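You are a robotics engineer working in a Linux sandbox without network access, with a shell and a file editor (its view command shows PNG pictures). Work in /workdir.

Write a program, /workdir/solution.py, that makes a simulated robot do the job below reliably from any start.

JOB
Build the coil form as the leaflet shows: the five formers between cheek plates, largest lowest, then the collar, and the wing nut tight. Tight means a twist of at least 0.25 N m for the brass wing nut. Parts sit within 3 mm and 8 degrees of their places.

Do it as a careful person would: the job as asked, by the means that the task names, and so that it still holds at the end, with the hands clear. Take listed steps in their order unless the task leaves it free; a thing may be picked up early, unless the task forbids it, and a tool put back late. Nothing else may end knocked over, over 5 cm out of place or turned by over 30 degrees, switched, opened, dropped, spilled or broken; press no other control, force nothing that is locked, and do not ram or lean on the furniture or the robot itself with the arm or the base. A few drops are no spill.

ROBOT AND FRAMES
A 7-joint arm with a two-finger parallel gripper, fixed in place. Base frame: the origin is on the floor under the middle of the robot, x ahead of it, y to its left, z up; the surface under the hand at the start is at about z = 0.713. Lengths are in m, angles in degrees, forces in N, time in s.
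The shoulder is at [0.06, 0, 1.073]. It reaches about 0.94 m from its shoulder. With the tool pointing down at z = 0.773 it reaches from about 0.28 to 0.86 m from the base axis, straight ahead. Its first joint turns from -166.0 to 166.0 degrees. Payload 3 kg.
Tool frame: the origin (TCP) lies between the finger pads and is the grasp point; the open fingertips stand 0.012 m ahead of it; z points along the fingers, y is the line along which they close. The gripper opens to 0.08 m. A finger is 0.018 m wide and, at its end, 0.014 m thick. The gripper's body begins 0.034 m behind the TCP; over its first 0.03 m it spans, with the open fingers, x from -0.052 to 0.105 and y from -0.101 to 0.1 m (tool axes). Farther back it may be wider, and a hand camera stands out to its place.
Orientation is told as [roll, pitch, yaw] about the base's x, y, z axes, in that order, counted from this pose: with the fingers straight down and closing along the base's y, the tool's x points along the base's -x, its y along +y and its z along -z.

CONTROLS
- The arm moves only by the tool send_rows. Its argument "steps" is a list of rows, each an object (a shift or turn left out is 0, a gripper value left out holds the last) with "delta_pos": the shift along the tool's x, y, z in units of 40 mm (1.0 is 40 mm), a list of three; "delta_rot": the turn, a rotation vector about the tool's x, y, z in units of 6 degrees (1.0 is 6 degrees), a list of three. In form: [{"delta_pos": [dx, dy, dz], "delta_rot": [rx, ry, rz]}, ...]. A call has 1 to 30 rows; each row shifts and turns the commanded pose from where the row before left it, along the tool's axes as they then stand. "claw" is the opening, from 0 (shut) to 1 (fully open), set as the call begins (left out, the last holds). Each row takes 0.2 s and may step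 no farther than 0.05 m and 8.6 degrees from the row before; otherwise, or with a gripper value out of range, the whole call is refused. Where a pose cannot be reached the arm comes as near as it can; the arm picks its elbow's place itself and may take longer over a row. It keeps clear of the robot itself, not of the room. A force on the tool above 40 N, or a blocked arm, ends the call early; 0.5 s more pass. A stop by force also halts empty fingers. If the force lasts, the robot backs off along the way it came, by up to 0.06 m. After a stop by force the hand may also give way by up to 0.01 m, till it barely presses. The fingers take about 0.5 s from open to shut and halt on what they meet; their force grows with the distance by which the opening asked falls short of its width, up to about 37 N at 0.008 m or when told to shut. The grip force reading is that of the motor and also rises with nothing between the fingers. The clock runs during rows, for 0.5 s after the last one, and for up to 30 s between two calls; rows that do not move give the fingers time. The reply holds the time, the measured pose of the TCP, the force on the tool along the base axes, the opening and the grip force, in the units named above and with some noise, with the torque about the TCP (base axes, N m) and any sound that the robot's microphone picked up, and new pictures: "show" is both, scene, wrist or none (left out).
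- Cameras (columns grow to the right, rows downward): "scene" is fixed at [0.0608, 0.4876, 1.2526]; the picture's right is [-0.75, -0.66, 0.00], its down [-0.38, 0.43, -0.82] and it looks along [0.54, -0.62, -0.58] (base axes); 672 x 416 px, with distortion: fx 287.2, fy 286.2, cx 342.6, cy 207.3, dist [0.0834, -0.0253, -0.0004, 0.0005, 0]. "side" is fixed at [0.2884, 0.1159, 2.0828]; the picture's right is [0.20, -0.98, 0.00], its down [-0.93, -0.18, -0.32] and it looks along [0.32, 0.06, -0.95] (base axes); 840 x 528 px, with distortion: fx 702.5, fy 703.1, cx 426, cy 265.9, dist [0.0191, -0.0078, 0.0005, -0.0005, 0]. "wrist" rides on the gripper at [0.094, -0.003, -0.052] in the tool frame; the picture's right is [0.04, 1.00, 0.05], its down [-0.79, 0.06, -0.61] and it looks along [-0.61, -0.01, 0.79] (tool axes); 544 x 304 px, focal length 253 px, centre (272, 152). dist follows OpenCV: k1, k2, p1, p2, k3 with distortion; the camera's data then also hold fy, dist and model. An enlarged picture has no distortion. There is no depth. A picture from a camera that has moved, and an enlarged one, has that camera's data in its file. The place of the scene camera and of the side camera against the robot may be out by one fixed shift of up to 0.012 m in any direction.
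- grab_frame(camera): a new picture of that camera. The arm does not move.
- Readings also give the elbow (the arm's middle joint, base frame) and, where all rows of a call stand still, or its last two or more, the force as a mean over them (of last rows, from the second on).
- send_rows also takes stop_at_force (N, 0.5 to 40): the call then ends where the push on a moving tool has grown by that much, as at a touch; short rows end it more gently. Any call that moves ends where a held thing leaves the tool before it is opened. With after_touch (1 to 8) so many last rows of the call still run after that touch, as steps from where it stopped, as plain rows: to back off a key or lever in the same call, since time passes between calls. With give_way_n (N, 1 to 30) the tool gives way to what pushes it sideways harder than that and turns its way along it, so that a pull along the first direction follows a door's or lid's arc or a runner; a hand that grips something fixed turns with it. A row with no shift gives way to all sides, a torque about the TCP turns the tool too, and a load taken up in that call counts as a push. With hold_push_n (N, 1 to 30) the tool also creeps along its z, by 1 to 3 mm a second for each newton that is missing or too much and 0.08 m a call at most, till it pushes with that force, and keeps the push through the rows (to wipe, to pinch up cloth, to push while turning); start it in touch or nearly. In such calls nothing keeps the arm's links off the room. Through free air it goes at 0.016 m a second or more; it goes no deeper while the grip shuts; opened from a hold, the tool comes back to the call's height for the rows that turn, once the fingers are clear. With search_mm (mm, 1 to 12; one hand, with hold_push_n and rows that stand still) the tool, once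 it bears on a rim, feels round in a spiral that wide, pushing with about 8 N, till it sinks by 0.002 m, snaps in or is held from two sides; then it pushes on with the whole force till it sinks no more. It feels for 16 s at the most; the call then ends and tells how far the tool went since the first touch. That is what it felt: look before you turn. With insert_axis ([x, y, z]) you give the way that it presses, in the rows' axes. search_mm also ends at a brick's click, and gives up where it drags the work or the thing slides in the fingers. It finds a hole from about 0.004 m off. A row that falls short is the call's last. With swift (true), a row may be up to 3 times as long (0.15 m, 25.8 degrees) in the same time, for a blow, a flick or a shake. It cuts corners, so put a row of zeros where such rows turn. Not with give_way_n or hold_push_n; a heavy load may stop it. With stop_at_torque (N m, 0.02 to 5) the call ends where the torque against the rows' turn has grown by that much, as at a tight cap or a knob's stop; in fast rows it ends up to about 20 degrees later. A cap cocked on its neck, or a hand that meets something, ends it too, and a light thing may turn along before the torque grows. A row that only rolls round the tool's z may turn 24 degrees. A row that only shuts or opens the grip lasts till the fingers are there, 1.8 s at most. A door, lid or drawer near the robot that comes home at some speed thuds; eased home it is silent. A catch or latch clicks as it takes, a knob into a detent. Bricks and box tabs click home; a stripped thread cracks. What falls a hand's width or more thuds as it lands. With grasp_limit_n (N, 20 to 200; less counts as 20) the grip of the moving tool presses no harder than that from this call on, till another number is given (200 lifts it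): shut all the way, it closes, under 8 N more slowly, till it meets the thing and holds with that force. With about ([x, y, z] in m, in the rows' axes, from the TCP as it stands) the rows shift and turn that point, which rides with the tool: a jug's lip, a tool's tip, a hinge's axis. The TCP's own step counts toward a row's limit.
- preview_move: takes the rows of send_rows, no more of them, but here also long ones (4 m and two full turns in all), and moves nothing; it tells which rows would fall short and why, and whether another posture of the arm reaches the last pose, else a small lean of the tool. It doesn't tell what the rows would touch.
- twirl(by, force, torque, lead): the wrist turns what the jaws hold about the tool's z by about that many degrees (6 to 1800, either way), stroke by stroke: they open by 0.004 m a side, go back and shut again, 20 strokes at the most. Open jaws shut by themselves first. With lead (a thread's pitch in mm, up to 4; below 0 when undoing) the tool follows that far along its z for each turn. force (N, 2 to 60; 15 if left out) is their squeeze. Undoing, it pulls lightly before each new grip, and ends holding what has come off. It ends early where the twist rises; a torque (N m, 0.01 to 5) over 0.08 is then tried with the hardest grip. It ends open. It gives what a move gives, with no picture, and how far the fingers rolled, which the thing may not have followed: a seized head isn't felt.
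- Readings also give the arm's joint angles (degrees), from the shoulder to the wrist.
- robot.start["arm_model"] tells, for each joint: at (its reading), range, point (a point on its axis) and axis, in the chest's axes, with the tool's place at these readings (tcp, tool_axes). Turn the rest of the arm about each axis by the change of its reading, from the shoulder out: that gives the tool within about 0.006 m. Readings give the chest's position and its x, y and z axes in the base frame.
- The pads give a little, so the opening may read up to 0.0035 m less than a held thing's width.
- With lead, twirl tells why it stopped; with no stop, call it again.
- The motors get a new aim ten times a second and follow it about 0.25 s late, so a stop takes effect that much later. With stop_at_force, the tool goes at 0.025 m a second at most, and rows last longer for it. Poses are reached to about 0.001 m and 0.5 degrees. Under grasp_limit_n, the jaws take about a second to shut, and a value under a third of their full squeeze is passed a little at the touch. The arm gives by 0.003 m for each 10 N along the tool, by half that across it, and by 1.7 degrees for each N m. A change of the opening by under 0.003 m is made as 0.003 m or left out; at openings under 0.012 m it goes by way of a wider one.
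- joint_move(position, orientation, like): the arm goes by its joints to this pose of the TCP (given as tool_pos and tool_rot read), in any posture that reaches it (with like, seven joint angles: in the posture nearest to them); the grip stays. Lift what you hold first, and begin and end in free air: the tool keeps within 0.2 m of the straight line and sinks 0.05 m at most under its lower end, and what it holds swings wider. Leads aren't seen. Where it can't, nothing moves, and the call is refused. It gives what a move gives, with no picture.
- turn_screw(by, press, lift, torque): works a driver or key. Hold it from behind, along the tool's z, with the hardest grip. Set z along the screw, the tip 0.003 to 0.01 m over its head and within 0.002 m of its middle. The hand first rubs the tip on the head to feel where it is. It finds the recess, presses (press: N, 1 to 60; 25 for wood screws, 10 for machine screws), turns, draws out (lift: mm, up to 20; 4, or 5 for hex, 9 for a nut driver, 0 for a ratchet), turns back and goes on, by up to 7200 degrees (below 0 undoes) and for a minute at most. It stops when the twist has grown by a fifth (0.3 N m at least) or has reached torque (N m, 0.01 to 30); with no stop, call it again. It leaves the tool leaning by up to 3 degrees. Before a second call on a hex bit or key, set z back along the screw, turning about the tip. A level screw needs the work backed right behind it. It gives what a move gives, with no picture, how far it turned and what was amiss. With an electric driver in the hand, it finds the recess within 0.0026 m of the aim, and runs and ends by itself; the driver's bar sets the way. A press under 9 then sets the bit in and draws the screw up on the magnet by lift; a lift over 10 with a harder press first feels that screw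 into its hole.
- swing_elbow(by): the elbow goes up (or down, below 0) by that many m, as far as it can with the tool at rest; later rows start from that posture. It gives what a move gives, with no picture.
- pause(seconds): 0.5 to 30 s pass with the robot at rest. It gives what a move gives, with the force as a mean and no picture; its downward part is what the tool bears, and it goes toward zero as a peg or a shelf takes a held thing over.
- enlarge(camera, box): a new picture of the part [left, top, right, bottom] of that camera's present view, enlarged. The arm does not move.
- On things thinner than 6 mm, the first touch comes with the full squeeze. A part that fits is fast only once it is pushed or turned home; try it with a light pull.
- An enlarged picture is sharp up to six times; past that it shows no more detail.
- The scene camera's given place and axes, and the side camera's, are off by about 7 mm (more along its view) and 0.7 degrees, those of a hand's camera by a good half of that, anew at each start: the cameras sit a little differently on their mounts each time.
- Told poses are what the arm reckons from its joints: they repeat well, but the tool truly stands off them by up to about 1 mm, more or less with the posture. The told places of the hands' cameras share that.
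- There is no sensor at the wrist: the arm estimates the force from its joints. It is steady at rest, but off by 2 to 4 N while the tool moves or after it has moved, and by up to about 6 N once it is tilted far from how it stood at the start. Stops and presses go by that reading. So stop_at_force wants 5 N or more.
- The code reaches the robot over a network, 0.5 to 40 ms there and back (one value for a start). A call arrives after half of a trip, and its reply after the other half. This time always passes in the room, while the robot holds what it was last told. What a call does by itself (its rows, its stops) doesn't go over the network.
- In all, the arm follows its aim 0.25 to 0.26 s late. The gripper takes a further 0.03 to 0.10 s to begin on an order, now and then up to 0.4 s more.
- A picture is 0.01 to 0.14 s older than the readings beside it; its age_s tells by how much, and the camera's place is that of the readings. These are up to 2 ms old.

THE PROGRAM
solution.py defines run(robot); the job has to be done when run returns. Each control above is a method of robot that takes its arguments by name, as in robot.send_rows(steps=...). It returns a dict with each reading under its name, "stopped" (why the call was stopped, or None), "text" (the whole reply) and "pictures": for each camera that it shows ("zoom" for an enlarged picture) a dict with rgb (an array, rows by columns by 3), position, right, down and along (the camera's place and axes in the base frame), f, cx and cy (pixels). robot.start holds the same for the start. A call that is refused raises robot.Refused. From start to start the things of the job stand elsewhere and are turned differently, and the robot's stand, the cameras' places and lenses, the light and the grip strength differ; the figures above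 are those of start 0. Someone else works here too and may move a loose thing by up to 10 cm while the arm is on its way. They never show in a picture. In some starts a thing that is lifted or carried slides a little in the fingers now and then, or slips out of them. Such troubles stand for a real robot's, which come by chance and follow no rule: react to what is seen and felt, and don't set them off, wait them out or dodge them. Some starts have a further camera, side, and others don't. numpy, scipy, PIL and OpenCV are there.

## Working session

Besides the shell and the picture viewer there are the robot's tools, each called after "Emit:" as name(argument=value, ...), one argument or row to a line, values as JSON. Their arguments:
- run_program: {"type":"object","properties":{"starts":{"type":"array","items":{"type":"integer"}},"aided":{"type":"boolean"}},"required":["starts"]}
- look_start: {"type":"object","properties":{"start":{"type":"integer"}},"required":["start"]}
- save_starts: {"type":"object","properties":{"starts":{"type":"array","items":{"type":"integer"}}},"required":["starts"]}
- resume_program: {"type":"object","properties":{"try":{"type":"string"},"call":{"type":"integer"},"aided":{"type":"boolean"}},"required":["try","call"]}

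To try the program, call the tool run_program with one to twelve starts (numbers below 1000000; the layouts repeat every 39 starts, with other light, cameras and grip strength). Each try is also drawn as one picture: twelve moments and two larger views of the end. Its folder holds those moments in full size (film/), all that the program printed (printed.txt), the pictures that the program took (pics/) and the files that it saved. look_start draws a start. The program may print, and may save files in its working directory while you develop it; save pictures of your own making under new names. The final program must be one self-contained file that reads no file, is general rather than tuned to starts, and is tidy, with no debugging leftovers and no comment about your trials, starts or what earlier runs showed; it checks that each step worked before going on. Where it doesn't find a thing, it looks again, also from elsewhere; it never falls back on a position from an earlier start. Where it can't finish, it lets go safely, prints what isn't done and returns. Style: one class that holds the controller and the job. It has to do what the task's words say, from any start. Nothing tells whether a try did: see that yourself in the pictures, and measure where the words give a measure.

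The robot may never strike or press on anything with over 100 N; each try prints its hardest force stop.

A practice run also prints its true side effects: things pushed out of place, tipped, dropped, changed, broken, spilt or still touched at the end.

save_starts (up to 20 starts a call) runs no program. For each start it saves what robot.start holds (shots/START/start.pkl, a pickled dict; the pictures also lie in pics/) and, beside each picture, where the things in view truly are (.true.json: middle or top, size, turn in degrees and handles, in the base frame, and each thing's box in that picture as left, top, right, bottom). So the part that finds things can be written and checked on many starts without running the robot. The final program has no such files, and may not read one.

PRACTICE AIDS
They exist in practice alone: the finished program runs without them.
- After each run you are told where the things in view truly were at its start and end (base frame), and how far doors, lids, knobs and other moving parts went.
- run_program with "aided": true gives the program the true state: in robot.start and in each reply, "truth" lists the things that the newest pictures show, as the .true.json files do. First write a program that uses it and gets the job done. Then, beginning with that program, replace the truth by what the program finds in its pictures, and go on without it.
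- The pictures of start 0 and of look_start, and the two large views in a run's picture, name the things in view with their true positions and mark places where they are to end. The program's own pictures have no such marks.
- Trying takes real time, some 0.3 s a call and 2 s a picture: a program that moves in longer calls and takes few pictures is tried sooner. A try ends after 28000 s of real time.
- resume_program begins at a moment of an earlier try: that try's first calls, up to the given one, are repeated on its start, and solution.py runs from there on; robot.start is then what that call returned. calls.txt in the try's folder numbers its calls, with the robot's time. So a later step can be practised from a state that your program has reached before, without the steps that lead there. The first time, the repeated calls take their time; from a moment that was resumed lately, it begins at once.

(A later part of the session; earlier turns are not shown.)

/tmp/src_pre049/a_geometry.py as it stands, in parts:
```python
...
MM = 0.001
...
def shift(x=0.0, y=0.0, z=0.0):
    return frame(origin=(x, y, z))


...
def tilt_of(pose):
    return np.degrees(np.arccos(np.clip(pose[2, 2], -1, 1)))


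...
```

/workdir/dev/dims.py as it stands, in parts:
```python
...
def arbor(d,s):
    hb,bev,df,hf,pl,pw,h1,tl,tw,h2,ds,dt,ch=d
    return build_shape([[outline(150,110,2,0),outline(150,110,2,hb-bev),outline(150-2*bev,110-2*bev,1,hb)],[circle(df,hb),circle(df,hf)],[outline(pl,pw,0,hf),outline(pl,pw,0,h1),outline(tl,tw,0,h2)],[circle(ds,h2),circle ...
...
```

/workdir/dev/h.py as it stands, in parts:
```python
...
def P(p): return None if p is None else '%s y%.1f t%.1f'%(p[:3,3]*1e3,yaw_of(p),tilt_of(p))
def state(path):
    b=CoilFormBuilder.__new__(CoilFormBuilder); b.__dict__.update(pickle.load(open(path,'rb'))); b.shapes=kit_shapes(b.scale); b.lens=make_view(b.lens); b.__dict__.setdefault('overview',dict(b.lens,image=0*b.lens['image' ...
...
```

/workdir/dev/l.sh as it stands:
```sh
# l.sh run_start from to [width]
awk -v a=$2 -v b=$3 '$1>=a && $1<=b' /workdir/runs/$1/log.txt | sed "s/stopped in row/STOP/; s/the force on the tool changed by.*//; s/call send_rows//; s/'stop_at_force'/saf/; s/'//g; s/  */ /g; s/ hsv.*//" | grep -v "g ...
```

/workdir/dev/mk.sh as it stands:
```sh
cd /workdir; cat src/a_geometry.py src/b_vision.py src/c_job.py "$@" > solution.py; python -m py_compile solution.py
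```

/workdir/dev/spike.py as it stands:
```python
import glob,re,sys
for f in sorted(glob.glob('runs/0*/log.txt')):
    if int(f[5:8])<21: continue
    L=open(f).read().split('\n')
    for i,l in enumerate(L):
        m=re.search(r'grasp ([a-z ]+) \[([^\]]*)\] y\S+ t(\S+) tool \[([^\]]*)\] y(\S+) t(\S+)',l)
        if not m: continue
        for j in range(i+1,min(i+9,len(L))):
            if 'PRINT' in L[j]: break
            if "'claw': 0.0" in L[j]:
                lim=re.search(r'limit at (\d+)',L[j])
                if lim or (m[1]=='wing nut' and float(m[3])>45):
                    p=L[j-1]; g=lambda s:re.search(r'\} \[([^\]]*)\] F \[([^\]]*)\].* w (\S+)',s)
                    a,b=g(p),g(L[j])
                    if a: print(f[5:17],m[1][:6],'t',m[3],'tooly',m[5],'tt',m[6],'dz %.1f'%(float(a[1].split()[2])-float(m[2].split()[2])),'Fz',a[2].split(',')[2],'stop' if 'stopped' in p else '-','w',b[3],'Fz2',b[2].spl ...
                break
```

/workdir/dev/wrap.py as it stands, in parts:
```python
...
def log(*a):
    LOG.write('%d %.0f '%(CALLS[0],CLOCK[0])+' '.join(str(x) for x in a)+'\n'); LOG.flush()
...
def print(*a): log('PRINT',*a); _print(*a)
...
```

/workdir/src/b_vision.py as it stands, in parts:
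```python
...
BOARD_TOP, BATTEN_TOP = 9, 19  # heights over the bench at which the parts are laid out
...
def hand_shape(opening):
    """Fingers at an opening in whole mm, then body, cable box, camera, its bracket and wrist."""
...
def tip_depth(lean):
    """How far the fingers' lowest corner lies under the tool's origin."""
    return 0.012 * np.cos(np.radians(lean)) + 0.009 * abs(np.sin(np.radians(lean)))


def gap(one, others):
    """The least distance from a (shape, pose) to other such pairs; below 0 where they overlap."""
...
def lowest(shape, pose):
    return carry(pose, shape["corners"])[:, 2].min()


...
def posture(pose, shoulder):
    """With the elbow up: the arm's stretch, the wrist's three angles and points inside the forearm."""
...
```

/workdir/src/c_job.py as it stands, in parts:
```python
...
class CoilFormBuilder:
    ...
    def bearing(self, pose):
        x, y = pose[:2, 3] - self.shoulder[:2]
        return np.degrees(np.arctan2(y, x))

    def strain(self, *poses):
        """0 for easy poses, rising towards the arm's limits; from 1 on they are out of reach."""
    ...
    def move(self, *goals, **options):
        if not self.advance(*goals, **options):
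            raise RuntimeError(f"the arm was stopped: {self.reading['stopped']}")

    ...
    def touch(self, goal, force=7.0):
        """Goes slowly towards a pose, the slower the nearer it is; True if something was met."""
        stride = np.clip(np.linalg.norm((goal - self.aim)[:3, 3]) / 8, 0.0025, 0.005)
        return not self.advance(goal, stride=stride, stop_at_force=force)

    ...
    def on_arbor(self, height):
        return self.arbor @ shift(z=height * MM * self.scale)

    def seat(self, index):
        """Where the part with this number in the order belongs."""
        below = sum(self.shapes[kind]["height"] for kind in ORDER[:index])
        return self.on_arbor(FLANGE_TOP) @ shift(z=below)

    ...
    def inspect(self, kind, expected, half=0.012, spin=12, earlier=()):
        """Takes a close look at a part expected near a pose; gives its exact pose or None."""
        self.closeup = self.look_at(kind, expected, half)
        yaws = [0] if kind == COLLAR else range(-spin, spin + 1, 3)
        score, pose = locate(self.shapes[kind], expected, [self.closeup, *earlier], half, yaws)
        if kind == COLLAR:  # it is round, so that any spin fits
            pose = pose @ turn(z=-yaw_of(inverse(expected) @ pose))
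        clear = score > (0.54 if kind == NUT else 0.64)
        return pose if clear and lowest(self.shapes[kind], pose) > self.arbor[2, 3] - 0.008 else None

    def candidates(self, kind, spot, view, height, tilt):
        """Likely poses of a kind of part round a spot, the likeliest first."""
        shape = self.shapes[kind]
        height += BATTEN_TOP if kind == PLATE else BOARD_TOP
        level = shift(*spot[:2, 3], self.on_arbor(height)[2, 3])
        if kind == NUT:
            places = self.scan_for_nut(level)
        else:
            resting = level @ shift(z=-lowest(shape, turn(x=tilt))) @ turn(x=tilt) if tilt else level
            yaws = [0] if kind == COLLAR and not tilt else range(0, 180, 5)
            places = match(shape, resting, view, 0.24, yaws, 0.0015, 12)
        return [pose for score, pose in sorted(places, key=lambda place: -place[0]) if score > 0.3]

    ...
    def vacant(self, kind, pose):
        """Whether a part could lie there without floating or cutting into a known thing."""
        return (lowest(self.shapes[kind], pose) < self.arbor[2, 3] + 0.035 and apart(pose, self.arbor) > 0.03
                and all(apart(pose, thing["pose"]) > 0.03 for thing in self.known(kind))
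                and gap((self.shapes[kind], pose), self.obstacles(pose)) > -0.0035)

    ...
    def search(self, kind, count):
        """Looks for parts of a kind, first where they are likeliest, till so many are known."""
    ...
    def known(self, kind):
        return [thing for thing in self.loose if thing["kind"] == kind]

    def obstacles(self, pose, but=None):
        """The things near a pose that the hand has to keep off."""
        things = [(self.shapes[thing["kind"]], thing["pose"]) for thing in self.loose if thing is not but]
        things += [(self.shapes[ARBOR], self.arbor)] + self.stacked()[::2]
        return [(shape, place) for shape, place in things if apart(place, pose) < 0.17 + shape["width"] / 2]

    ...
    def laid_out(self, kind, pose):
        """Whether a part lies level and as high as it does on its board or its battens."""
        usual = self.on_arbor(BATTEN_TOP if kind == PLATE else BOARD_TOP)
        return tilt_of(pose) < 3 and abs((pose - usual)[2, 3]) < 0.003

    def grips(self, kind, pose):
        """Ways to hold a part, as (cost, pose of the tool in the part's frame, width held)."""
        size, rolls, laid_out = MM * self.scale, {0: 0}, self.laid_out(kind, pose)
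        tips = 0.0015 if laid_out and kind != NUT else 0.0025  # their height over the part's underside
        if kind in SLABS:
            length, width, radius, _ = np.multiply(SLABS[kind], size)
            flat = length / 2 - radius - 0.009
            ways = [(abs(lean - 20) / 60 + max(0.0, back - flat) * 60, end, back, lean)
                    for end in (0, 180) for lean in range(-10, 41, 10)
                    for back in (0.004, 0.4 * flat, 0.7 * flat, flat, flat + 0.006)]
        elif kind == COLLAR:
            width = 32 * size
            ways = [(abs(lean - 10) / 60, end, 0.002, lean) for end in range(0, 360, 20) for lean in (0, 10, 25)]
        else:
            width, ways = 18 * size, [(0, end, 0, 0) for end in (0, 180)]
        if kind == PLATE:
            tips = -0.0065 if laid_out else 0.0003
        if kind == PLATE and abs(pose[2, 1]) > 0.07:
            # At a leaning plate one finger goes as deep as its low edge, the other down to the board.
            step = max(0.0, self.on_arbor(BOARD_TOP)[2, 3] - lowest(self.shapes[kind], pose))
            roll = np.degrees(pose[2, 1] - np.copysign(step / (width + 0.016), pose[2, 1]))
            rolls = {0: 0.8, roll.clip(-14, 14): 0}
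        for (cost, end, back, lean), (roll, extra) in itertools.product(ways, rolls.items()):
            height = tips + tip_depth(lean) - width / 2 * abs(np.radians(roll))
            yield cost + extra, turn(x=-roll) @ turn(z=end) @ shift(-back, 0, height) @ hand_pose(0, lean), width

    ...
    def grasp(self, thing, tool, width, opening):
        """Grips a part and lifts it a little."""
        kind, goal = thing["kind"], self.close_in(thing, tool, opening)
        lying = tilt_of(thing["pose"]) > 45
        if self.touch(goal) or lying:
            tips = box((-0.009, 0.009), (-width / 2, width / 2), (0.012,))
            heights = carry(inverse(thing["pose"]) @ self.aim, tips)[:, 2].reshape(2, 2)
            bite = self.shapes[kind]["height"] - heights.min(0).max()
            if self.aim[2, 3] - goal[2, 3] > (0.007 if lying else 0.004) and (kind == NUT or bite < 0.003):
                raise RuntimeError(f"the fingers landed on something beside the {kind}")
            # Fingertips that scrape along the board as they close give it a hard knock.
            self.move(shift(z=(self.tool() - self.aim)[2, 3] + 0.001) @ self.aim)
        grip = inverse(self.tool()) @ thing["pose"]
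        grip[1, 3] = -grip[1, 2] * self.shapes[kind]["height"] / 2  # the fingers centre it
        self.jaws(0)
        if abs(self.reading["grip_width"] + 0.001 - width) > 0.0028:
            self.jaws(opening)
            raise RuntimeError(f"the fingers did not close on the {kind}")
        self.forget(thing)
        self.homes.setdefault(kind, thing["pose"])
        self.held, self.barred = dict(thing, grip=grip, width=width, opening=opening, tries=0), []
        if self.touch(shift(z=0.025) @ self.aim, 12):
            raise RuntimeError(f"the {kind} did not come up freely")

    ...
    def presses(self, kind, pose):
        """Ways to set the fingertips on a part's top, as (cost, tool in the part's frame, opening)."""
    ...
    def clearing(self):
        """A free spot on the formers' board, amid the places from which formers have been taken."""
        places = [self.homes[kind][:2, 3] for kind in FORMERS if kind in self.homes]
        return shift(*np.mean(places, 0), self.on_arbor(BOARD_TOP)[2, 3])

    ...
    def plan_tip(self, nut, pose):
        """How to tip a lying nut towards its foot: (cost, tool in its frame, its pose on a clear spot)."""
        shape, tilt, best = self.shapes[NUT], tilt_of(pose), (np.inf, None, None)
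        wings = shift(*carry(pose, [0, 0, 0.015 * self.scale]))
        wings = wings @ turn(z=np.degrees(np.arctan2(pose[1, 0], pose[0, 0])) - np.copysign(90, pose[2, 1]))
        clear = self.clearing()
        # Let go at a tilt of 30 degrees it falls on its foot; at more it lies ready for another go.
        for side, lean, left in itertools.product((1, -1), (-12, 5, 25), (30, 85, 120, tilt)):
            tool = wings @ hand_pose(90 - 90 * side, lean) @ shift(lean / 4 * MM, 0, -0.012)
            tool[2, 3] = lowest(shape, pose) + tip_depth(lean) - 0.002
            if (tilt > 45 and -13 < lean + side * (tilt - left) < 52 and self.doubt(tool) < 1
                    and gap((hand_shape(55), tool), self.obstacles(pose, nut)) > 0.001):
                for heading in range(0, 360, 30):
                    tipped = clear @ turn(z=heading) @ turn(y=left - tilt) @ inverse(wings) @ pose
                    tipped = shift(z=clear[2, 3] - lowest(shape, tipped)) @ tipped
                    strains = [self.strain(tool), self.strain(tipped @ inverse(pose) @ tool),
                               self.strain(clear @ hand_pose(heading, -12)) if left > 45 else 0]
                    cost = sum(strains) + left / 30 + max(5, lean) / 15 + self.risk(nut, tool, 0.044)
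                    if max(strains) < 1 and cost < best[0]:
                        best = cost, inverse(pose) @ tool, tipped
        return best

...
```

View /workdir/runs/054_start413/film.png

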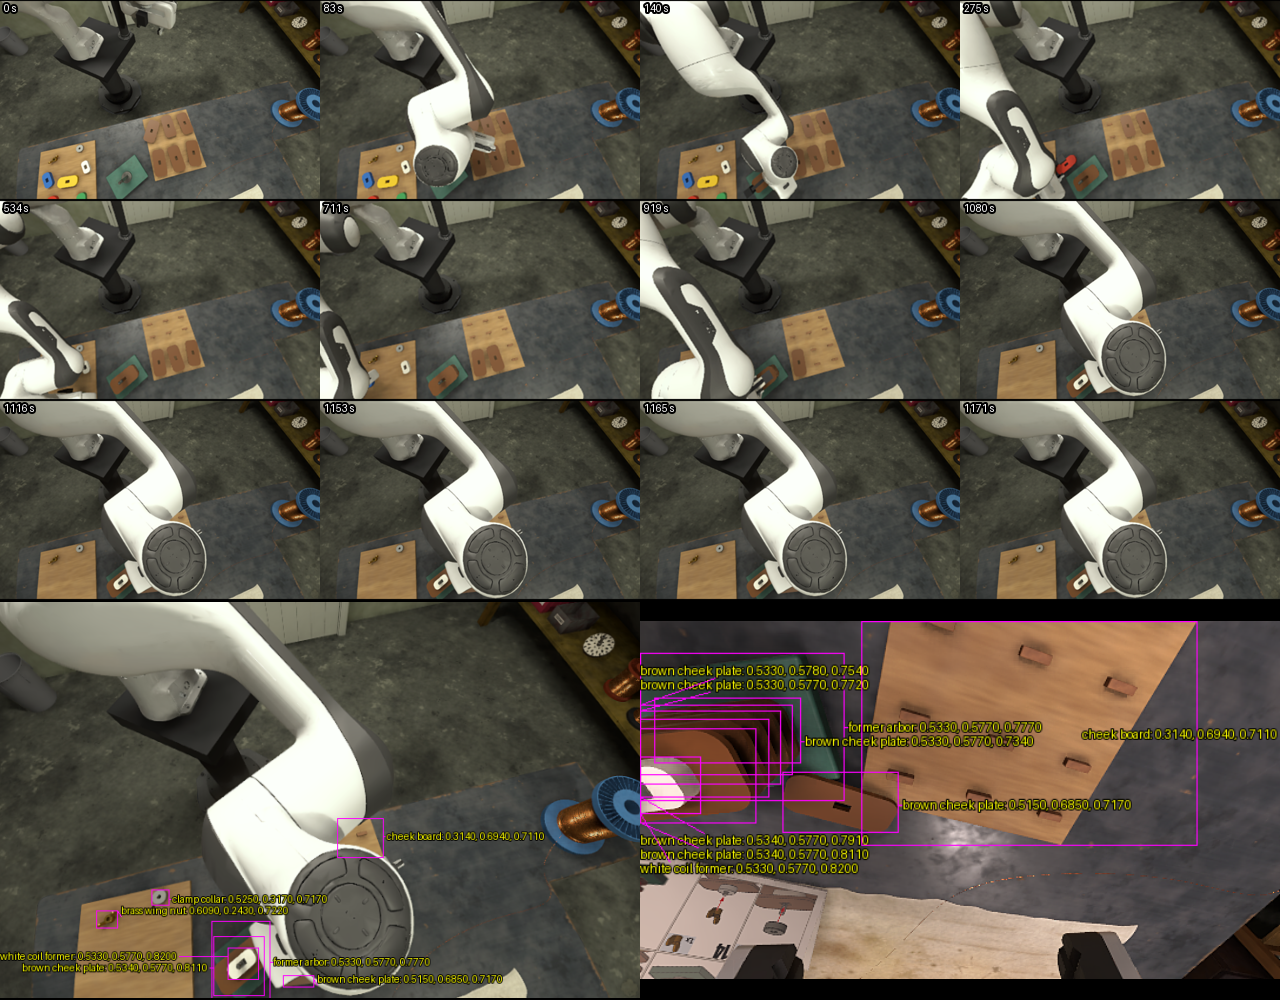

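```bash
cd /workdir && ls runs/054_start413/ov/st*.pkl | sed 's/.*st//' | sort -n | tail -2; grep -h " drag" runs/054_start413/log.txt | tail -2 | cut -c1-150; cat > /tmp/t.py <<'E'
exec(open('/workdir/dev/h.py').read())
b=state('/workdir/runs/054_start413/ov/end.pkl')
t=b.known(PLATE)[0]; pose=t['pose']; print(P(pose),P(b.arbor),np.hypot(*(pose[:2,3]-b.shoulder[:2])),b.bearing(pose),b.bearing(b.arbor))
obs=b.obstacles(pose,t); print('gap',gap((b.shapes[PLATE],pose),obs))
R=[]
for c,tool,o in b.presses(PLATE,pose):
    T=pose@tool; p=posture(T,b.shoulder)
    R.append((b.strain(T),c,o*1e3,gap((hand_shape(round(o/MM)),T),obs)*1e3,p.stretch*1e3,p.swivel,p.bend,p.twist,180-tilt_of(T)))
R=np.array(sorted(R)); np.set_printoptions(precision=2); print(R[:14])
R=[]
for c,tool,w in b.grips(PLATE,pose):
    T=pose@tool; p=posture(T,b.shoulder)
    R.append((b.strain(T),c,gap((hand_shape(round(w/MM)),T),obs)*1e3,p.stretch*1e3,p.swivel,p.bend,p.twist,180-tilt_of(T)))
print(np.array(sorted(R))[:5])
E
python /tmp/t.py
```

```text
1027.pkl
1034.pkl
1032 1164  drag inf [513.3 683.2 715.4] y116.2 t16.2 to None tool None None 0.7s
1039 1169  drag inf [513.2 683.1 715.4] y116.1 t16.2 to None tool None None 0.7s
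[513.2 683.1 715.4] y116.1 t16.2 [532.7 576.5 701.3] y-27.6 t0.0 0.8198993295003275 56.44235332511041 50.65417427635366
gap 0.001963578100859592
[[   0.1     0.66    4.    -28.37  687.92   60.95   30.4   -87.     40.  ]
 [   0.17    0.55   15.34  -40.77  683.52   63.95   23.57   91.     40.  ]
 [   0.19    1.66    4.    -28.33  690.8    58.92   31.01  -89.     40.  ]
 [   0.21    1.66    4.    -37.78  686.17   62.27   23.66   93.     40.  ]
 [   0.29    0.66    4.    -27.39  693.68   38.82   32.94 -107.     30.  ]
 [   0.32    0.61    9.39  -27.58  684.23   35.93   22.54 -123.     30.  ]
 [   0.38    1.66    4.    -27.52  687.37   33.71   23.35 -125.     30.  ]
 [   0.41    1.66    4.    -29.    683.07   62.09   18.05  -99.     40.  ]
 [   0.41    0.61    9.39  -28.24  680.51   64.32   17.55  -97.     40.  ]
 [   0.43    1.66    4.    -27.04  697.77   38.61   34.07 -107.     30.  ]
 [   0.47    0.61    9.39  -26.96  699.19   15.96   34.79 -141.     20.  ]
 [   0.57    0.66    4.    -17.18  702.1    52.58   44.45  -83.     40.  ]
 [   0.6     0.35   35.32  -19.87  694.6     7.15   30.43 -163.     20.  ]
 [   0.61    1.66    4.    -25.94  703.24   15.76   36.2  -141.     20.  ]]
[[  1.06   0.69 -26.96 716.87  36.15  60.27  95.    31.3 ]
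 [  1.12   0.33 -27.51 718.63  35.3   61.59  97.    31.3 ]
 [  1.22   0.33 -27.67 721.52  34.59  63.18  99.    31.3 ]
 [  1.32   0.53 -28.47 724.72  23.42  66.13 105.    21.67]
 [  1.33   0.33 -23.84 724.87  34.86  62.8   99.    31.3 ]]
```

```bash
cd /workdir && sh dev/l.sh 054_start401 800 835 150 | grep -v "fit\|survey\|nutc"; echo; sh dev/l.sh 054_start401 905 926 150 | grep -v "fit\|survey\|nutc"; echo;  sh dev/l.sh 054_start417 1030 1480 150 | grep  "grasp\|PRINT\|drag\|saf: 7\|claw"
```

```text
801 1106 {saf: 7.0} [661.6 299.9 734.5] F [-1.0, 0.5, 2.4] Tz 0.12 w 0.0609 q7 -124.3 STOP 9: 
803 1109 {claw: 0.0} [661.6 299.8 735.4] F [0.2, 0.7, 1.1] Tz 0.05 w 0.0 q7 -124.3 
804 1110 PRINT Trying again: the fingers did not close on the wing nut.
806 1113 ADD 12 wing nut real 1217 cpu 76
824 1129 grasp wing nut [618.7 295.4 737.1] y134.4 t124.0 tool [-0. 3.9 13.8] y90.0 t51.0 open 13.0 fall 0 [562.9 2.1 35.2 -15. ]
826 1138 {saf: 12} [609.1 285.2 777.7] F [2.6, 1.8, 2.7] Tz 0.09 w 0.0609 q7 -14.5 
828 1141 {saf: 12} [608.9 284.3 751.2] F [1.4, 0.5, 2.9] Tz 0.04 w 0.0609 q7 -13.2 
830 1144 {saf: 7.0} [608.7 285.1 733.3] F [1.3, 0.7, 3.7] Tz 0.04 w 0.0609 q7 -13.1 
831 1146 {} [608.7 285.2 734.2] F [0.8, 1.2, 2.1] Tz 0.19 w 0.0609 q7 -13.1 STOP 2: the force on the tool passed its limit at 40 N (the readings are f
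831 1146 PRINT Trying again: the arm was stopped: STOP 2: the force on the tool passed its limit at 40 N (the readings are from after the stop); the c
833 1148 ADD 12 wing nut real 1259 cpu 85

915 1311 grasp wing nut [638. 309.9 731.5] y-123.3 t90.0 tool [-0.4 1.9 15.8] y102.0 t102.0 open 13.0 fall 0 [543.6 22.1 15.8 -49. ]
917 1321 {saf: 12} [629.3 296.9 779.2] F [-0.9, -0.8, 1.5] Tz 0.09 w 0.0609 q7 -31.4 
919 1324 {saf: 12} [630.1 297.3 750.9] F [0.5, 0.8, 1.1] Tz 0.07 w 0.0609 q7 -31.8 
923 1329 {saf: 7.0} [629.7 296.7 734.3] F [0.8, 0.4, 6.5] Tz 0.06 w 0.0609 q7 -31.5 
924 1330 {} [629.5 296.8 734.4] F [-0.5, -0.3, 1.7] Tz 0.11 w 0.0609 q7 -31.4 STOP 2: the force on the tool passed its limit at 40 N (the readings are
924 1330 PRINT Trying again: the arm was stopped: STOP 2: the force on the tool passed its limit at 40 N (the readings are from after the stop); the c
926 1333 ADD 12 wing nut real 1515 cpu 155

1039 1427 grasp wing nut [361.5 333.1 713.1] y54.9 t90.0 tool [ 0.6 3. 13.9] y78.0 t102.0 open 13.0 fall 0 [352.4 6.5 -15. -3. ]
1048 1443 {saf: 7.0} [353.2 321.2 727.8] F [-1.5, 0.3, 0.9] Tz 0.01 w 0.0551 q7 0.6 STOP 5: the force on the tool passed its limit at 40 N (the readin
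1048 1443 PRINT Trying again: the fingers landed on something beside the wing nut.
1056 1450 drag 5.50 [361. 333.2 714.6] y54.9 t90.0 to [359.7 358.2 714.6] y54.9 t90.0 tool [ 5.7 23. 10.7] y-102.1 t96.3 0.004 3.6s
1062 1469 {saf: 7.0} [355.4 323.7 737.5] F [-1.0, -1.2, 2.8] Tz 0.2 w 0.0034 q7 27.4 STOP 7: 
1083 1489 drag 5.58 [362.5 334.4 712.7] y55.3 t90.0 to [381.1 317.7 712.7] y55.3 t90.0 tool [ 3.2 23.4 10.2] y-102.1 t95.1 0.004 7.2s
1090 1513 {saf: 7.0} [354.6 328.3 737.5] F [-0.7, -0.5, 1.2] Tz 0.1 w 0.0037 q7 36.1 STOP 7: 
1109 1531 drag 5.09 [366.5 329. 714.3] y54.0 t90.0 to [291.6 326.3 714.3] y54.0 t90.0 tool [ 3.2 23.5 10.7] y78.1 t87.0 0.004 4.1s
1117 1552 {saf: 7.0} [360.8 321.8 737.5] F [-0.7, -0.2, 1.0] Tz 0.05 w 0.0034 q7 35.1 STOP 7: 
1138 1574 grasp wing nut [327.6 327.8 715. ] y62.1 t92.1 tool [ 1. 2.9 13.8] y71.2 t99.9 open 13.0 fall 0 [328.6 2.8 -18.4 -3. ]
1145 1588 {saf: 7.0} [319.9 316.9 727.9] F [-0.3, 1.0, 0.9] Tz 0.01 w 0.0551 q7 15.1 STOP 6: 
1145 1588 PRINT Trying again: the fingers landed on something beside the wing nut.
1153 1595 drag 7.18 [327.6 327.6 715. ] y61.7 t92.1 to [330.1 302.8 715. ] y61.7 t92.1 tool [ 3.4 23.5 10. ] y96.2 t86.4 0.004 6.1s
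1160 1616 {saf: 7.0} [318.5 322.2 737. ] F [-0.1, 0.0, 0.4] Tz 0.03 w 0.0031 q7 52.4 STOP 7: 
1181 1636 grasp wing nut [324. 306.3 712.1] y53.8 t90.0 tool [ 0.6 3. 13.9] y78.0 t102.0 open 13.0 fall 0 [314. 3.2 -21.3 -3. ]
1189 1651 {saf: 7.0} [314.6 294.2 727.7] F [0.2, -0.3, 1.3] Tz 0.07 w 0.0558 q7 -3.1 STOP 6: the force on the tool passed its limit at 40 N (the readi
1189 1651 PRINT Trying again: the fingers landed on something beside the wing nut.
1196 1658 drag 7.46 [323. 306.4 714.8] y53.9 t90.0 to [335. 307.3 714.8] y53.9 t90.0 tool [ 3.2 23.5 10.7] y78.1 t86.9 0.004 5.0s
1202 1677 {saf: 7.0} [315.8 298.8 737.6] F [-1.4, -0.8, 3.0] Tz 0.07 w 0.0044 q7 25.4 STOP 7: 
1221 1694 drag 6.05 [326. 306.3 714.2] y-124.8 t90.0 to [296.5 272.4 714.2] y-164.8 t90.0 tool [-6. 22.8 11.9] y102.0 t67.6 0.004 6.7s
1230 1718 {saf: 7.0} [318.3 297.5 737.2] F [0.4, 0.4, 2.6] Tz 0.02 w 0.0044 q7 18.9 STOP 8: 
1251 1740 drag 5.80 [325. 307.9 714.2] y52.6 t90.0 to [324.2 319.9 714.2] y122.6 t90.0 tool [ 4.2 22.7 14.8] y78.0 t70.2 0.004 3.8s
1258 1758 {saf: 7.0} [314.7 297. 736.6] F [0.3, 1.2, 2.5] Tz 0.0 w 0.0044 q7 15.5 STOP 8: 
1277 1779 drag 5.40 [332.3 310.7 714.3] y-121.3 t91.2 to [388.7 261.2 714.3] y-121.3 t91.2 tool [-11.5 20.8 9.9] y-99.4 t89.7 0.004 5.5s
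1283 1799 {saf: 7.0} [324.4 304.7 737. ] F [-0.4, 0.7, 2.3] Tz 0.08 w 0.0041 q7 41.7 STOP 8: 
1302 1820 drag 5.40 [331.9 310.8 712.8] y-117.6 t90.0 to [287. 307.8 712.8] y-157.6 t90.0 tool [-6.2 22.8 11.7] y102.0 t70.2 0.004 6.6s
1311 1844 {saf: 7.0} [325.4 302.2 737.4] F [0.1, 0.0, 1.8] Tz 0.13 w 0.0041 q7 21.8 STOP 7: 
1313 1849 PRINT Trying again: the wing nut cannot be gripped as it lies.
1334 1868 drag 5.90 [327.6 313.7 714.4] y71.9 t91.9 to [335.4 322.9 714.4] y141.9 t91.9 tool [ 6.4 22.5 14.1] y73.1 t68.2 0.004 5.2s
1345 1891 {saf: 7.0} [321.4 300.6 736.8] F [0.2, -1.4, 3.9] Tz -0.06 w 0.0037 q7 12.0 STOP 8: 
1367 1913 grasp wing nut [332.5 312.3 713.6] y-109.6 t90.0 tool [-0.5 2.2 14.6] y102.0 t85.0 open 13.0 fall 0 [361.5 13.2 8.2 -11. ]
1378 1931 {saf: 7.0} [327.5 298.6 726.6] F [-3.2, -2.0, 13.5] Tz -0.06 w 0.0547 q7 7.2 STOP 6: 
1378 1931 PRINT Trying again: the fingers landed on something beside the wing nut.
1388 1942 drag 4.86 [332. 312.2 714.4] y-109.4 t90.0 to [298.1 341.8 714.4] y-109.4 t90.0 tool [-6.6 22.7 10.2] y-78.1 t95.3 0.004 4.3s
1399 1965 {saf: 7.0} [328.6 303. 737.5] F [-1.3, -1.0, 2.7] Tz 0.01 w 0.0034 q7 35.7 STOP 7: 
1420 1987 drag 7.61 [328.9 313.4 714.5] y65.7 t90.0 to [403.7 319.1 714.5] y135.7 t90.0 tool [ 0.6 23.5 10.1] y-102.0 t91.9 0.004 5.5s
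1427 2008 {saf: 7.0} [323.3 305.2 737. ] F [0.4, -0.4, 0.6] Tz 0.06 w 0.0048 q7 30.5 STOP 8: 
1446 2030 drag 6.52 [327.2 314.6 714.1] y67.5 t90.0 to [298.1 280.3 714.1] y27.5 t90.0 tool [ 4.2 22.7 14.8] y78.0 t70.2 0.004 7.1s
1452 2050 {saf: 7.0} [319.9 300.4 730.2] F [0.4, -0.4, 4.5] Tz -0.09 w 0.0031 q7 0.3 STOP 10: 
1471 2069 drag 8.21 [326.7 310.8 719.7] y149.8 t123.2 to [325.8 322.8 719.7] y-140.2 t123.2 tool [-0.2 22.9 0.7] y89.9 t36.8 0.004 3.5s
```

```bash
cd /workdir && python dev/spike.py | grep "^054" | cut -c10-130; for s in 401 405 425 428; do n=$(grep "wing nut slipped" runs/054_start$s/log.txt | head -1 | cut -d' ' -f1); echo "-- $s"; sh dev/l.sh 054_start$s $((n-22)) $n 140 | grep "grasp\|claw\|PRINT\|left the\|w 0.0 " ; done
```

```text
401 wing n t 123.5 tooly 91.0 tt 51.5 dz -0.9 Fz  3.6 stop w 0.0474 Fz2  1.4 
401 wing n t 88.8 tooly 71.4 tt 103.2 dz 4.1 Fz  2.4 stop w 0.0 Fz2  1.1 
401 wing n t 90.1 tooly 101.8 tt 84.9 dz 3.6 Fz  3.1 stop w 0.0468 Fz2  2.5 
401 wing n t 90.0 tooly 102.0 tt 102.0 dz 2.9 Fz  5.9 - w 0.0468 Fz2  1.5 
405 wing n t 90.0 tooly 78.0 tt 102.0 dz 6.6 Fz  4.5 - w 0.0398 Fz2  -0.7 
405 wing n t 89.6 tooly 95.9 tt 102.4 dz 6.0 Fz  2.6 stop w 0.0406 Fz2  0.4 
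409 wing n t 88.8 tooly 100.1 tt 103.2 dz 5.6 Fz  3.1 - w 0.0416 Fz2  0.0 
417 wing n t 90.0 tooly 78.0 tt 85.0 dz 9.0 Fz  1.3 stop w 0.0248 Fz2  20.9 
421 wing n t 90.1 tooly 98.8 tt 101.9 dz 7.3 Fz  0.4 stop w 0.04 Fz2  -0.8 
421 wing n t 90.0 tooly 78.0 tt 102.0 dz 9.6 Fz  1.9 stop w 0.0276 Fz2  3.3 
421 wing n t 90.0 tooly 102.0 tt 102.0 dz 5.6 Fz  5.2 - w 0.0398 Fz2  0.1 
428 wing n t 90.0 tooly -74.4 tt 95.0 dz 5.5 Fz  5.4 - w 0.0438 Fz2  1.0 
428 wing n t 124.0 tooly 90.0 tt 51.0 dz -1.9 Fz  1.7 stop w 0.0458 Fz2  1.0 
428 wing n t 90.0 tooly -102.0 tt 115.0 dz 5.0 Fz  1.9 stop w 0.0177 Fz2  8.8 
428 wing n t 90.1 tooly 109.0 tt 101.9 dz 5.6 Fz  1.1 stop w 0.0441 Fz2  0.2 
-- 401
1207 1811 grasp wing nut [668.3 293.8 721.7] y19.8 t0.0 tool [ 0. 0. 14.5] y-180.0 t180.0 open 12.0 fall 0 [ 601.7 1.1 35.5 -175. ]
1219 1836 {claw: 0.0} [668.7 293.4 735.1] F [0.9, 1.7, 2.5] Tz 0.05 w 0.0186 q7 -165.8 
1220 1837 {saf: 12} [669.2 293. 751.5] F [1.1, 0.6, -2.1] Tz -0.12 w 0.0 q7 -165.9 STOP 6: the held thing left the tool; the commanded pose 
1220 1837 PRINT Trying again: the wing nut slipped.
-- 405
933 1221 grasp wing nut [588.8 193.9 719. ] y-49.9 t90.0 tool [ 0.7 3.3 13.5] y78.0 t102.0 open 13.0 fall 0 [492.9 36.5 19.1 105. ]
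945 1242 {claw: 0.0} [579. 204.4 726. ] F [0.6, 0.0, -0.7] Tz 0.16 w 0.0398 q7 80.7 
947 1247 {} [615.1 243.3 880. ] F [0.2, 0.0, -0.1] Tz -0.01 w 0.0 q7 57.6 heard: thud | STOP 10: the held thing left the tool; the commanded
947 1247 PRINT Trying again: the wing nut slipped.
-- 425
1011 1305 grasp wing nut [619.8 224.2 713.1] y100.3 t0.0 tool [ 0. 0. 14.5] y-0.0 t180.0 open 12.0 fall 0 [533.4 0.7 25.3 -79. ]
1018 1321 {claw: 0.0} [619.7 224.1 727.7] F [-0.7, 3.1, 3.0] Tz 0.03 w 0.0157 q7 -79.7 
1019 1324 {saf: 12} [619.3 224.1 752.6] F [-0.1, 0.8, 1.3] Tz 0.13 w 0.0 q7 -79.5 STOP 10: the held thing left the tool; the commanded pose 
1019 1324 PRINT Trying again: the wing nut slipped.
-- 428
1149 1569 grasp wing nut [538.5 363.1 719.6] y105.4 t90.0 tool [-0.4 1.5 15.3] y-74.4 t95.0 open 13.0 fall 0 [545.2 8.6 28.8 -59. ]
1159 1589 {claw: 0.0} [533.8 377.7 726.2] F [1.2, 0.0, 1.0] Tz -0.22 w 0.0438 q7 -57.8 
1162 1600 {saf: 10} [729.5 303. 773. ] F [2.5, -0.7, 1.4] Tz -0.12 w 0.0 q7 -121.1 STOP 27: the held thing left the tool; the commanded pose
1162 1600 PRINT Trying again: the wing nut slipped.
```

```bash
cd /workdir && cat > /tmp/t.py <<'E'
exec(open('/workdir/dev/h.py').read())
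import re
# height of the fingertips over the calibrated board top where they touched it
for f in sorted(glob.glob('/workdir/runs/04[69]*/log.txt')+glob.glob('/workdir/runs/054*/log.txt')):
    L=open(f).read().split('\n'); out=[]
    for i,l in enumerate(L):
        c=re.search(r'CAL \[([^\]]*)\].* s (\S+)',l)
        if c: board=float(c[1].split()[2])+9*float(c[2]); sc=float(c[2])
        m=re.search(r'grasp wing nut \[([^\]]*)\] y\S+ t(\S+) tool \[([^\]]*)\] y(\S+) t(\S+)',l)
        if not m or abs(float(m[2])-90)>3: continue
        for j in range(i+1,min(i+7,len(L))):
            if "'stop_at_force': 7.0" in L[j]:
                a=re.search(r'\} \[([^\]]*)\] F \[([^\]]*)\]',L[j]); lean=abs(float(m[5])+float(m[2])-180); lean=min((5,12,25),key=lambda x:abs(x-lean))
                out.append('tip %.1f nut %.1f F%s'%(float(a[1].split()[2])-tip_depth(lean)*1e3-board,float(m[1].split()[2])-8.9*sc-board,a[2].split(',')[2])); break
    if out: print(f[14:26],'s%.2f'%sc,' | '.join(out))
E
python /tmp/t.py
```

```text
046_start316 s1.02 tip 0.2 nut -0.9 F -1.1
046_start317 s0.94 tip 1.3 nut -1.4 F -0.2
046_start321 s0.97 tip 4.0 nut -0.1 F 0.5 | tip 0.9 nut -0.1 F 1.7
046_start324 s0.96 tip 0.7 nut -0.0 F 3.3
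046_start325 s0.97 tip -0.0 nut -0.0 F 5.0 | tip -0.2 nut 0.1 F 5.9
046_start331 s0.96 tip 0.6 nut 1.2 F 3.0
046_start337 s1.01 tip 1.1 nut -0.1 F 1.4
046_start343 s0.92 tip 0.5 nut -0.1 F 3.7
046_start344 s1.05 tip 3.9 nut -0.1 F 0.0 | tip -0.1 nut -0.3 F 2.3
046_start346 s1.01 tip -0.1 nut 0.2 F 2.9 | tip -9.4 nut -8.2 F 1.3 | tip -0.9 nut 0.2 F -0.6
049_start355 s1.02 tip -0.5 nut -1.1 F 3.5
049_start356 s0.94 tip 0.9 nut -0.6 F 1.1
049_start360 s0.97 tip -0.1 nut -0.1 F 0.6
049_start363 s0.96 tip 0.6 nut 2.2 F 2.0
049_start364 s0.97 tip -0.1 nut 0.1 F 3.4 | tip -8.2 nut -10.1 F 4.5 | tip 2.5 nut -0.0 F 1.6
049_start366 s0.93 tip 0.8 nut 1.2 F 2.3
049_start370 s0.96 tip 0.9 nut 1.1 F 3.8
049_start376 s1.01 tip 0.3 nut 0.5 F 2.3
049_start382 s0.93 tip 0.7 nut -0.3 F 5.1
049_start383 s1.06 tip 3.4 nut 0.0 F 1.8
049_start385 s1.01 tip -0.5 nut -0.4 F 4.8
054_start401 s1.08 tip -0.8 nut -0.9 F 2.4 | tip -1.0 nut 0.2 F 6.5 | tip -0.9 nut -1.3 F 3.1 | tip -0.9 nut 0.2 F 5.9
054_start405 s0.93 tip 1.1 nut -0.1 F 4.5 | tip 1.1 nut -8.9 F 1.0 | tip 0.9 nut -8.5 F 0.7 | tip -7.9 nut -8.5 F 2.6
054_start409 s0.96 tip -0.1 nut -0.6 F 3.1
054_start417 s0.96 tip 2.1 nut -9.1 F 0.9 | tip -0.1 nut -9.7 F 0.9 | tip -0.0 nut -7.8 F 0.9 | tip -0.2 nut -10.7 F 1.3 | tip -0.4 nut -9.2 F 13.5 | tip -4.4 nut -9.2 F 1.3 | tip -8.5 nut -8.9 F 4.4
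054_start421 s0.92 tip 2.3 nut 0.3 F 0.4 | tip -3.1 nut -7.4 F 1.9 | tip -8.1 nut -8.4 F 5.2
054_start428 s1.04 tip -8.6 nut -10.5 F 5.4 | tip 4.7 nut 0.1 F 1.2 | tip -0.4 nut 0.1 F 1.9 | tip 0.1 nut -1.1 F 1.1
```

```bash
cd /workdir && cat > /tmp/e1.py <<'E'
import sys; sys.path.insert(0,'/workdir/dev'); from ed import *
rep('c','''        lying = tilt_of(thing["pose"]) > 45
        if self.touch(goal) or lying:
''','''        if self.touch(goal):
''')
rep('c','''> (0.007 if lying else 0.004) and''','''> 0.004 and''')
rep('c','''            # Fingertips that scrape along the board as they close give it a hard knock.
            self.move(shift(z=(self.tool() - self.aim)[2, 3] + 0.001) @ self.aim)''','''            self.move(shift(z=0.0008) @ self.aim)  # so that the fingertips do not scrape as they close''')
rep('c','''    def seat(self, index):''','''    def over_bench(self, height):
        return self.arbor[2, 3] + height * MM

    def seat(self, index):''')
rep('c','''level = shift(*spot[:2, 3], self.on_arbor(height)[2, 3])''','''level = shift(*spot[:2, 3], self.over_bench(height))''')
rep('c','''        usual = self.on_arbor(BATTEN_TOP if kind == PLATE else BOARD_TOP)
        return tilt_of(pose) < 3 and abs((pose - usual)[2, 3]) < 0.003''','''        usual = self.over_bench(BATTEN_TOP if kind == PLATE else BOARD_TOP)
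        return tilt_of(pose) < 3 and abs(pose[2, 3] - usual) < 0.003''')
rep('c','''step = max(0.0, self.on_arbor(BOARD_TOP)[2, 3] - lowest''','''step = max(0.0, self.over_bench(BOARD_TOP) - lowest''')
rep('c','''return shift(*np.mean(places, 0), self.on_arbor(BOARD_TOP)[2, 3])''','''return shift(*np.mean(places, 0), self.over_bench(BOARD_TOP))''')
rep('c','''lowest(self.shapes[kind], pose) > self.arbor[2, 3] - 0.008 else''','''lowest(self.shapes[kind], pose) > self.over_bench(-8) else''')
rep('c','''lowest(self.shapes[kind], pose) < self.arbor[2, 3] + 0.035 and''','''lowest(self.shapes[kind], pose) < self.over_bench(35) and''')
rep('c','''        clear = self.clearing()
        # Let go''','''        clear, bottom = self.clearing(), lowest(shape, pose)
        floor = next((z for z in map(self.over_bench, (0, BOARD_TOP)) if abs(z - bottom) < 0.004), bottom - 0.002)
        # Let go''')
rep('c','''tool[2, 3] = lowest(shape, pose) + tip_depth(lean) - 0.002''','''tool[2, 3] = floor + tip_depth(lean) + 0.001''')
E
python /tmp/e1.py && sh dev/mk.sh dev/wrap.py && python dev/t4.py 2>&1 | tail -45 | cut -c1-150
```

```text
0 0.0 2.2o3 0.1 0.2 0.2 0.2 0.2 0.0 0.4 0.0 0.5 0.0 0.3
1 0.1 0.3 0.1 0.4 0.1 0.5 0.2 0.0 0.0 0.0 0.0 0.0 0.0
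2 0.2 0.5 0.2 1.1f40 0.1 1.0 0.3 0.0 0.3 0.1 0.4 0.3 0.8
3 0.0 0.2 0.3 0.2 0.0 1.8 0.3 0.0 0.3 0.0 0.4 0.3 0.8
4 0.2 0.4 0.2 0.8 0.4 0.7 0.0 0.0 0.3 D1.4(9s o36 12mm -20deg) 0.2 0.0 L2.0
5 0.1 0.4 0.1 0.4 0.0 0.1 0.3 0.0 0.2 0.0 0.3 0.3 L2.1
6 0.1 0.4 0.1 0.9 0.0 0.1 0.1 0.0 0.3 0.0 0.5 0.0 0.3
7 0.3 0.5 0.1 0.4 0.1 0.3 0.1 0.0 0.0 0.0 0.4 0.0 0.4
8 0.2 1.1 0.0 0.3 0.0 0.3 0.2 0.0 0.2 0.0 0.2 0.0 0.1
9 0.0 0.2 0.2 0.2 0.0 0.2 0.2 0.0 0.0 0.0 D1.3(1s o69 0mm 30deg) 0.0 L2.0
10 0.3 0.2 0.0 0.2 0.0 0.4 0.2 0.0 0.6 0.0 0.6 0.0 0.4
11 0.4 0.2 0.3 0.5 0.0 0.6 0.7 0.0 1.5o5 0.3 0.2 0.0 0.0
12 0.0 1.1 0.0 0.3 0.0 0.8 0.0 0.2 0.2 0.8 0.2 0.0 L2.0
13 0.5 0.9 0.2 0.7 0.2 0.2 0.0 0.2 0.2 0.0 1.0 0.0 L3.2
14 0.2 1.1 0.0 D2.2(2s o63 45mm -20deg) 0.0 0.5 0.0 0.8 0.0 0.3 0.0 0.0 0.0
15 0.0 2.4o4 0.0 0.5 0.2 0.4 0.0 0.0 0.1 0.0 0.5 0.0 L1.9
16 0.7 1.1 0.2 1.0 0.2 D1.9(2s o53 25mm -20deg) 0.2 0.2 0.2 0.2 0.2 0.0 0.0
17 0.2 0.2 0.0 0.2 0.0 0.6 0.0 0.0 0.2 0.0 0.8 0.0 0.0
18 0.2 0.5 0.1 0.4 0.1 0.8 0.1 0.0 0.1 D1.3(8s o31 12mm -40deg) 0.0 0.0 0.5
19 0.2 0.5 0.2 0.5 0.1 0.2 0.0 0.0 0.2 0.0 0.2 0.0 L1.3
20 0.0 0.2 0.0 1.8f44 0.0 0.6 0.0 0.0 0.2 0.0 0.2 0.0 0.5
21 0.1 0.4 0.1 0.9 0.2 0.6 0.0 0.0 0.3 0.0 0.3 0.3 0.8
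22 0.3 1.2 0.0 0.2 0.0 0.3 0.1 0.0 0.0 0.0 D1.4(1s o56 0mm 15deg) 0.0 0.4
23 0.2 0.7 0.1 0.2 0.2 0.6 0.6 0.0 0.2 0.0 0.7 0.0 0.0
24 0.1 0.2 0.1 0.6 0.2 0.2 0.0 0.0 0.2 0.0 0.0 0.0 0.7
25 0.2 0.6 0.0 1.3 0.0 1.0 0.2 0.3 0.0 0.0 0.2 0.0 L1.6
26 0.3 0.2 0.0 D2.3(2s o66 75mm -20deg) 0.3 0.2 0.0 0.0 0.1 0.2 0.0 0.0 0.0
27 0.0 0.3 0.1 0.3 0.2 0.2 0.2 0.0 0.3 0.9 0.4 0.3 0.8
28 0.5 1.0 1.0 0.4 1.6o5 0.6 0.0 0.0 3.1o3 0.0 0.2 0.0 0.1
29 0.1 0.8 0.0 0.3 0.0 0.4 0.1 0.0 0.2 0.8 0.1 0.0 0.1
30 0.5 1.2 0.2 0.8 0.2 0.3 0.1 0.0 0.0 0.0 0.9 0.0 0.2
31 0.1 0.5 0.1 0.4 0.1 0.7 0.0 0.0 0.0 0.0 0.2 0.0 L2.0
32 0.3 0.3 0.0 0.3 0.0 0.8 0.0 0.0 0.1 0.0 0.0 0.0 L2.0
33 0.3 0.2 0.0 0.2 0.0 0.2 0.1 0.0 D0.7(0s o70 0mm 15deg) 0.0 D1.8(1s o57 0mm 30deg) 0.3 0.8
34 0.7 1.0 0.2 1.2 0.2 0.9 0.2 0.2 0.2 0.2 0.3 0.0 L1.5
35 0.0 0.4 0.0 0.3 0.0 0.4 0.0 0.0 0.0 0.0 1.6 0.0 0.0
36 0.1 0.5 0.1 0.4 0.1 0.3 0.0 0.0 0.1 0.0 0.1 0.0 0.2
37 0.1 0.4 0.1 0.4 0.0 0.1 0.0 0.0 0.0 0.0 0.3 0.1 0.8
38 0.8 D1.7(1s o70 12mm -20deg) 0.2 1.2 0.6 0.9 0.3 0.2 0.2 0.2 0.4 0.0 0.0
```

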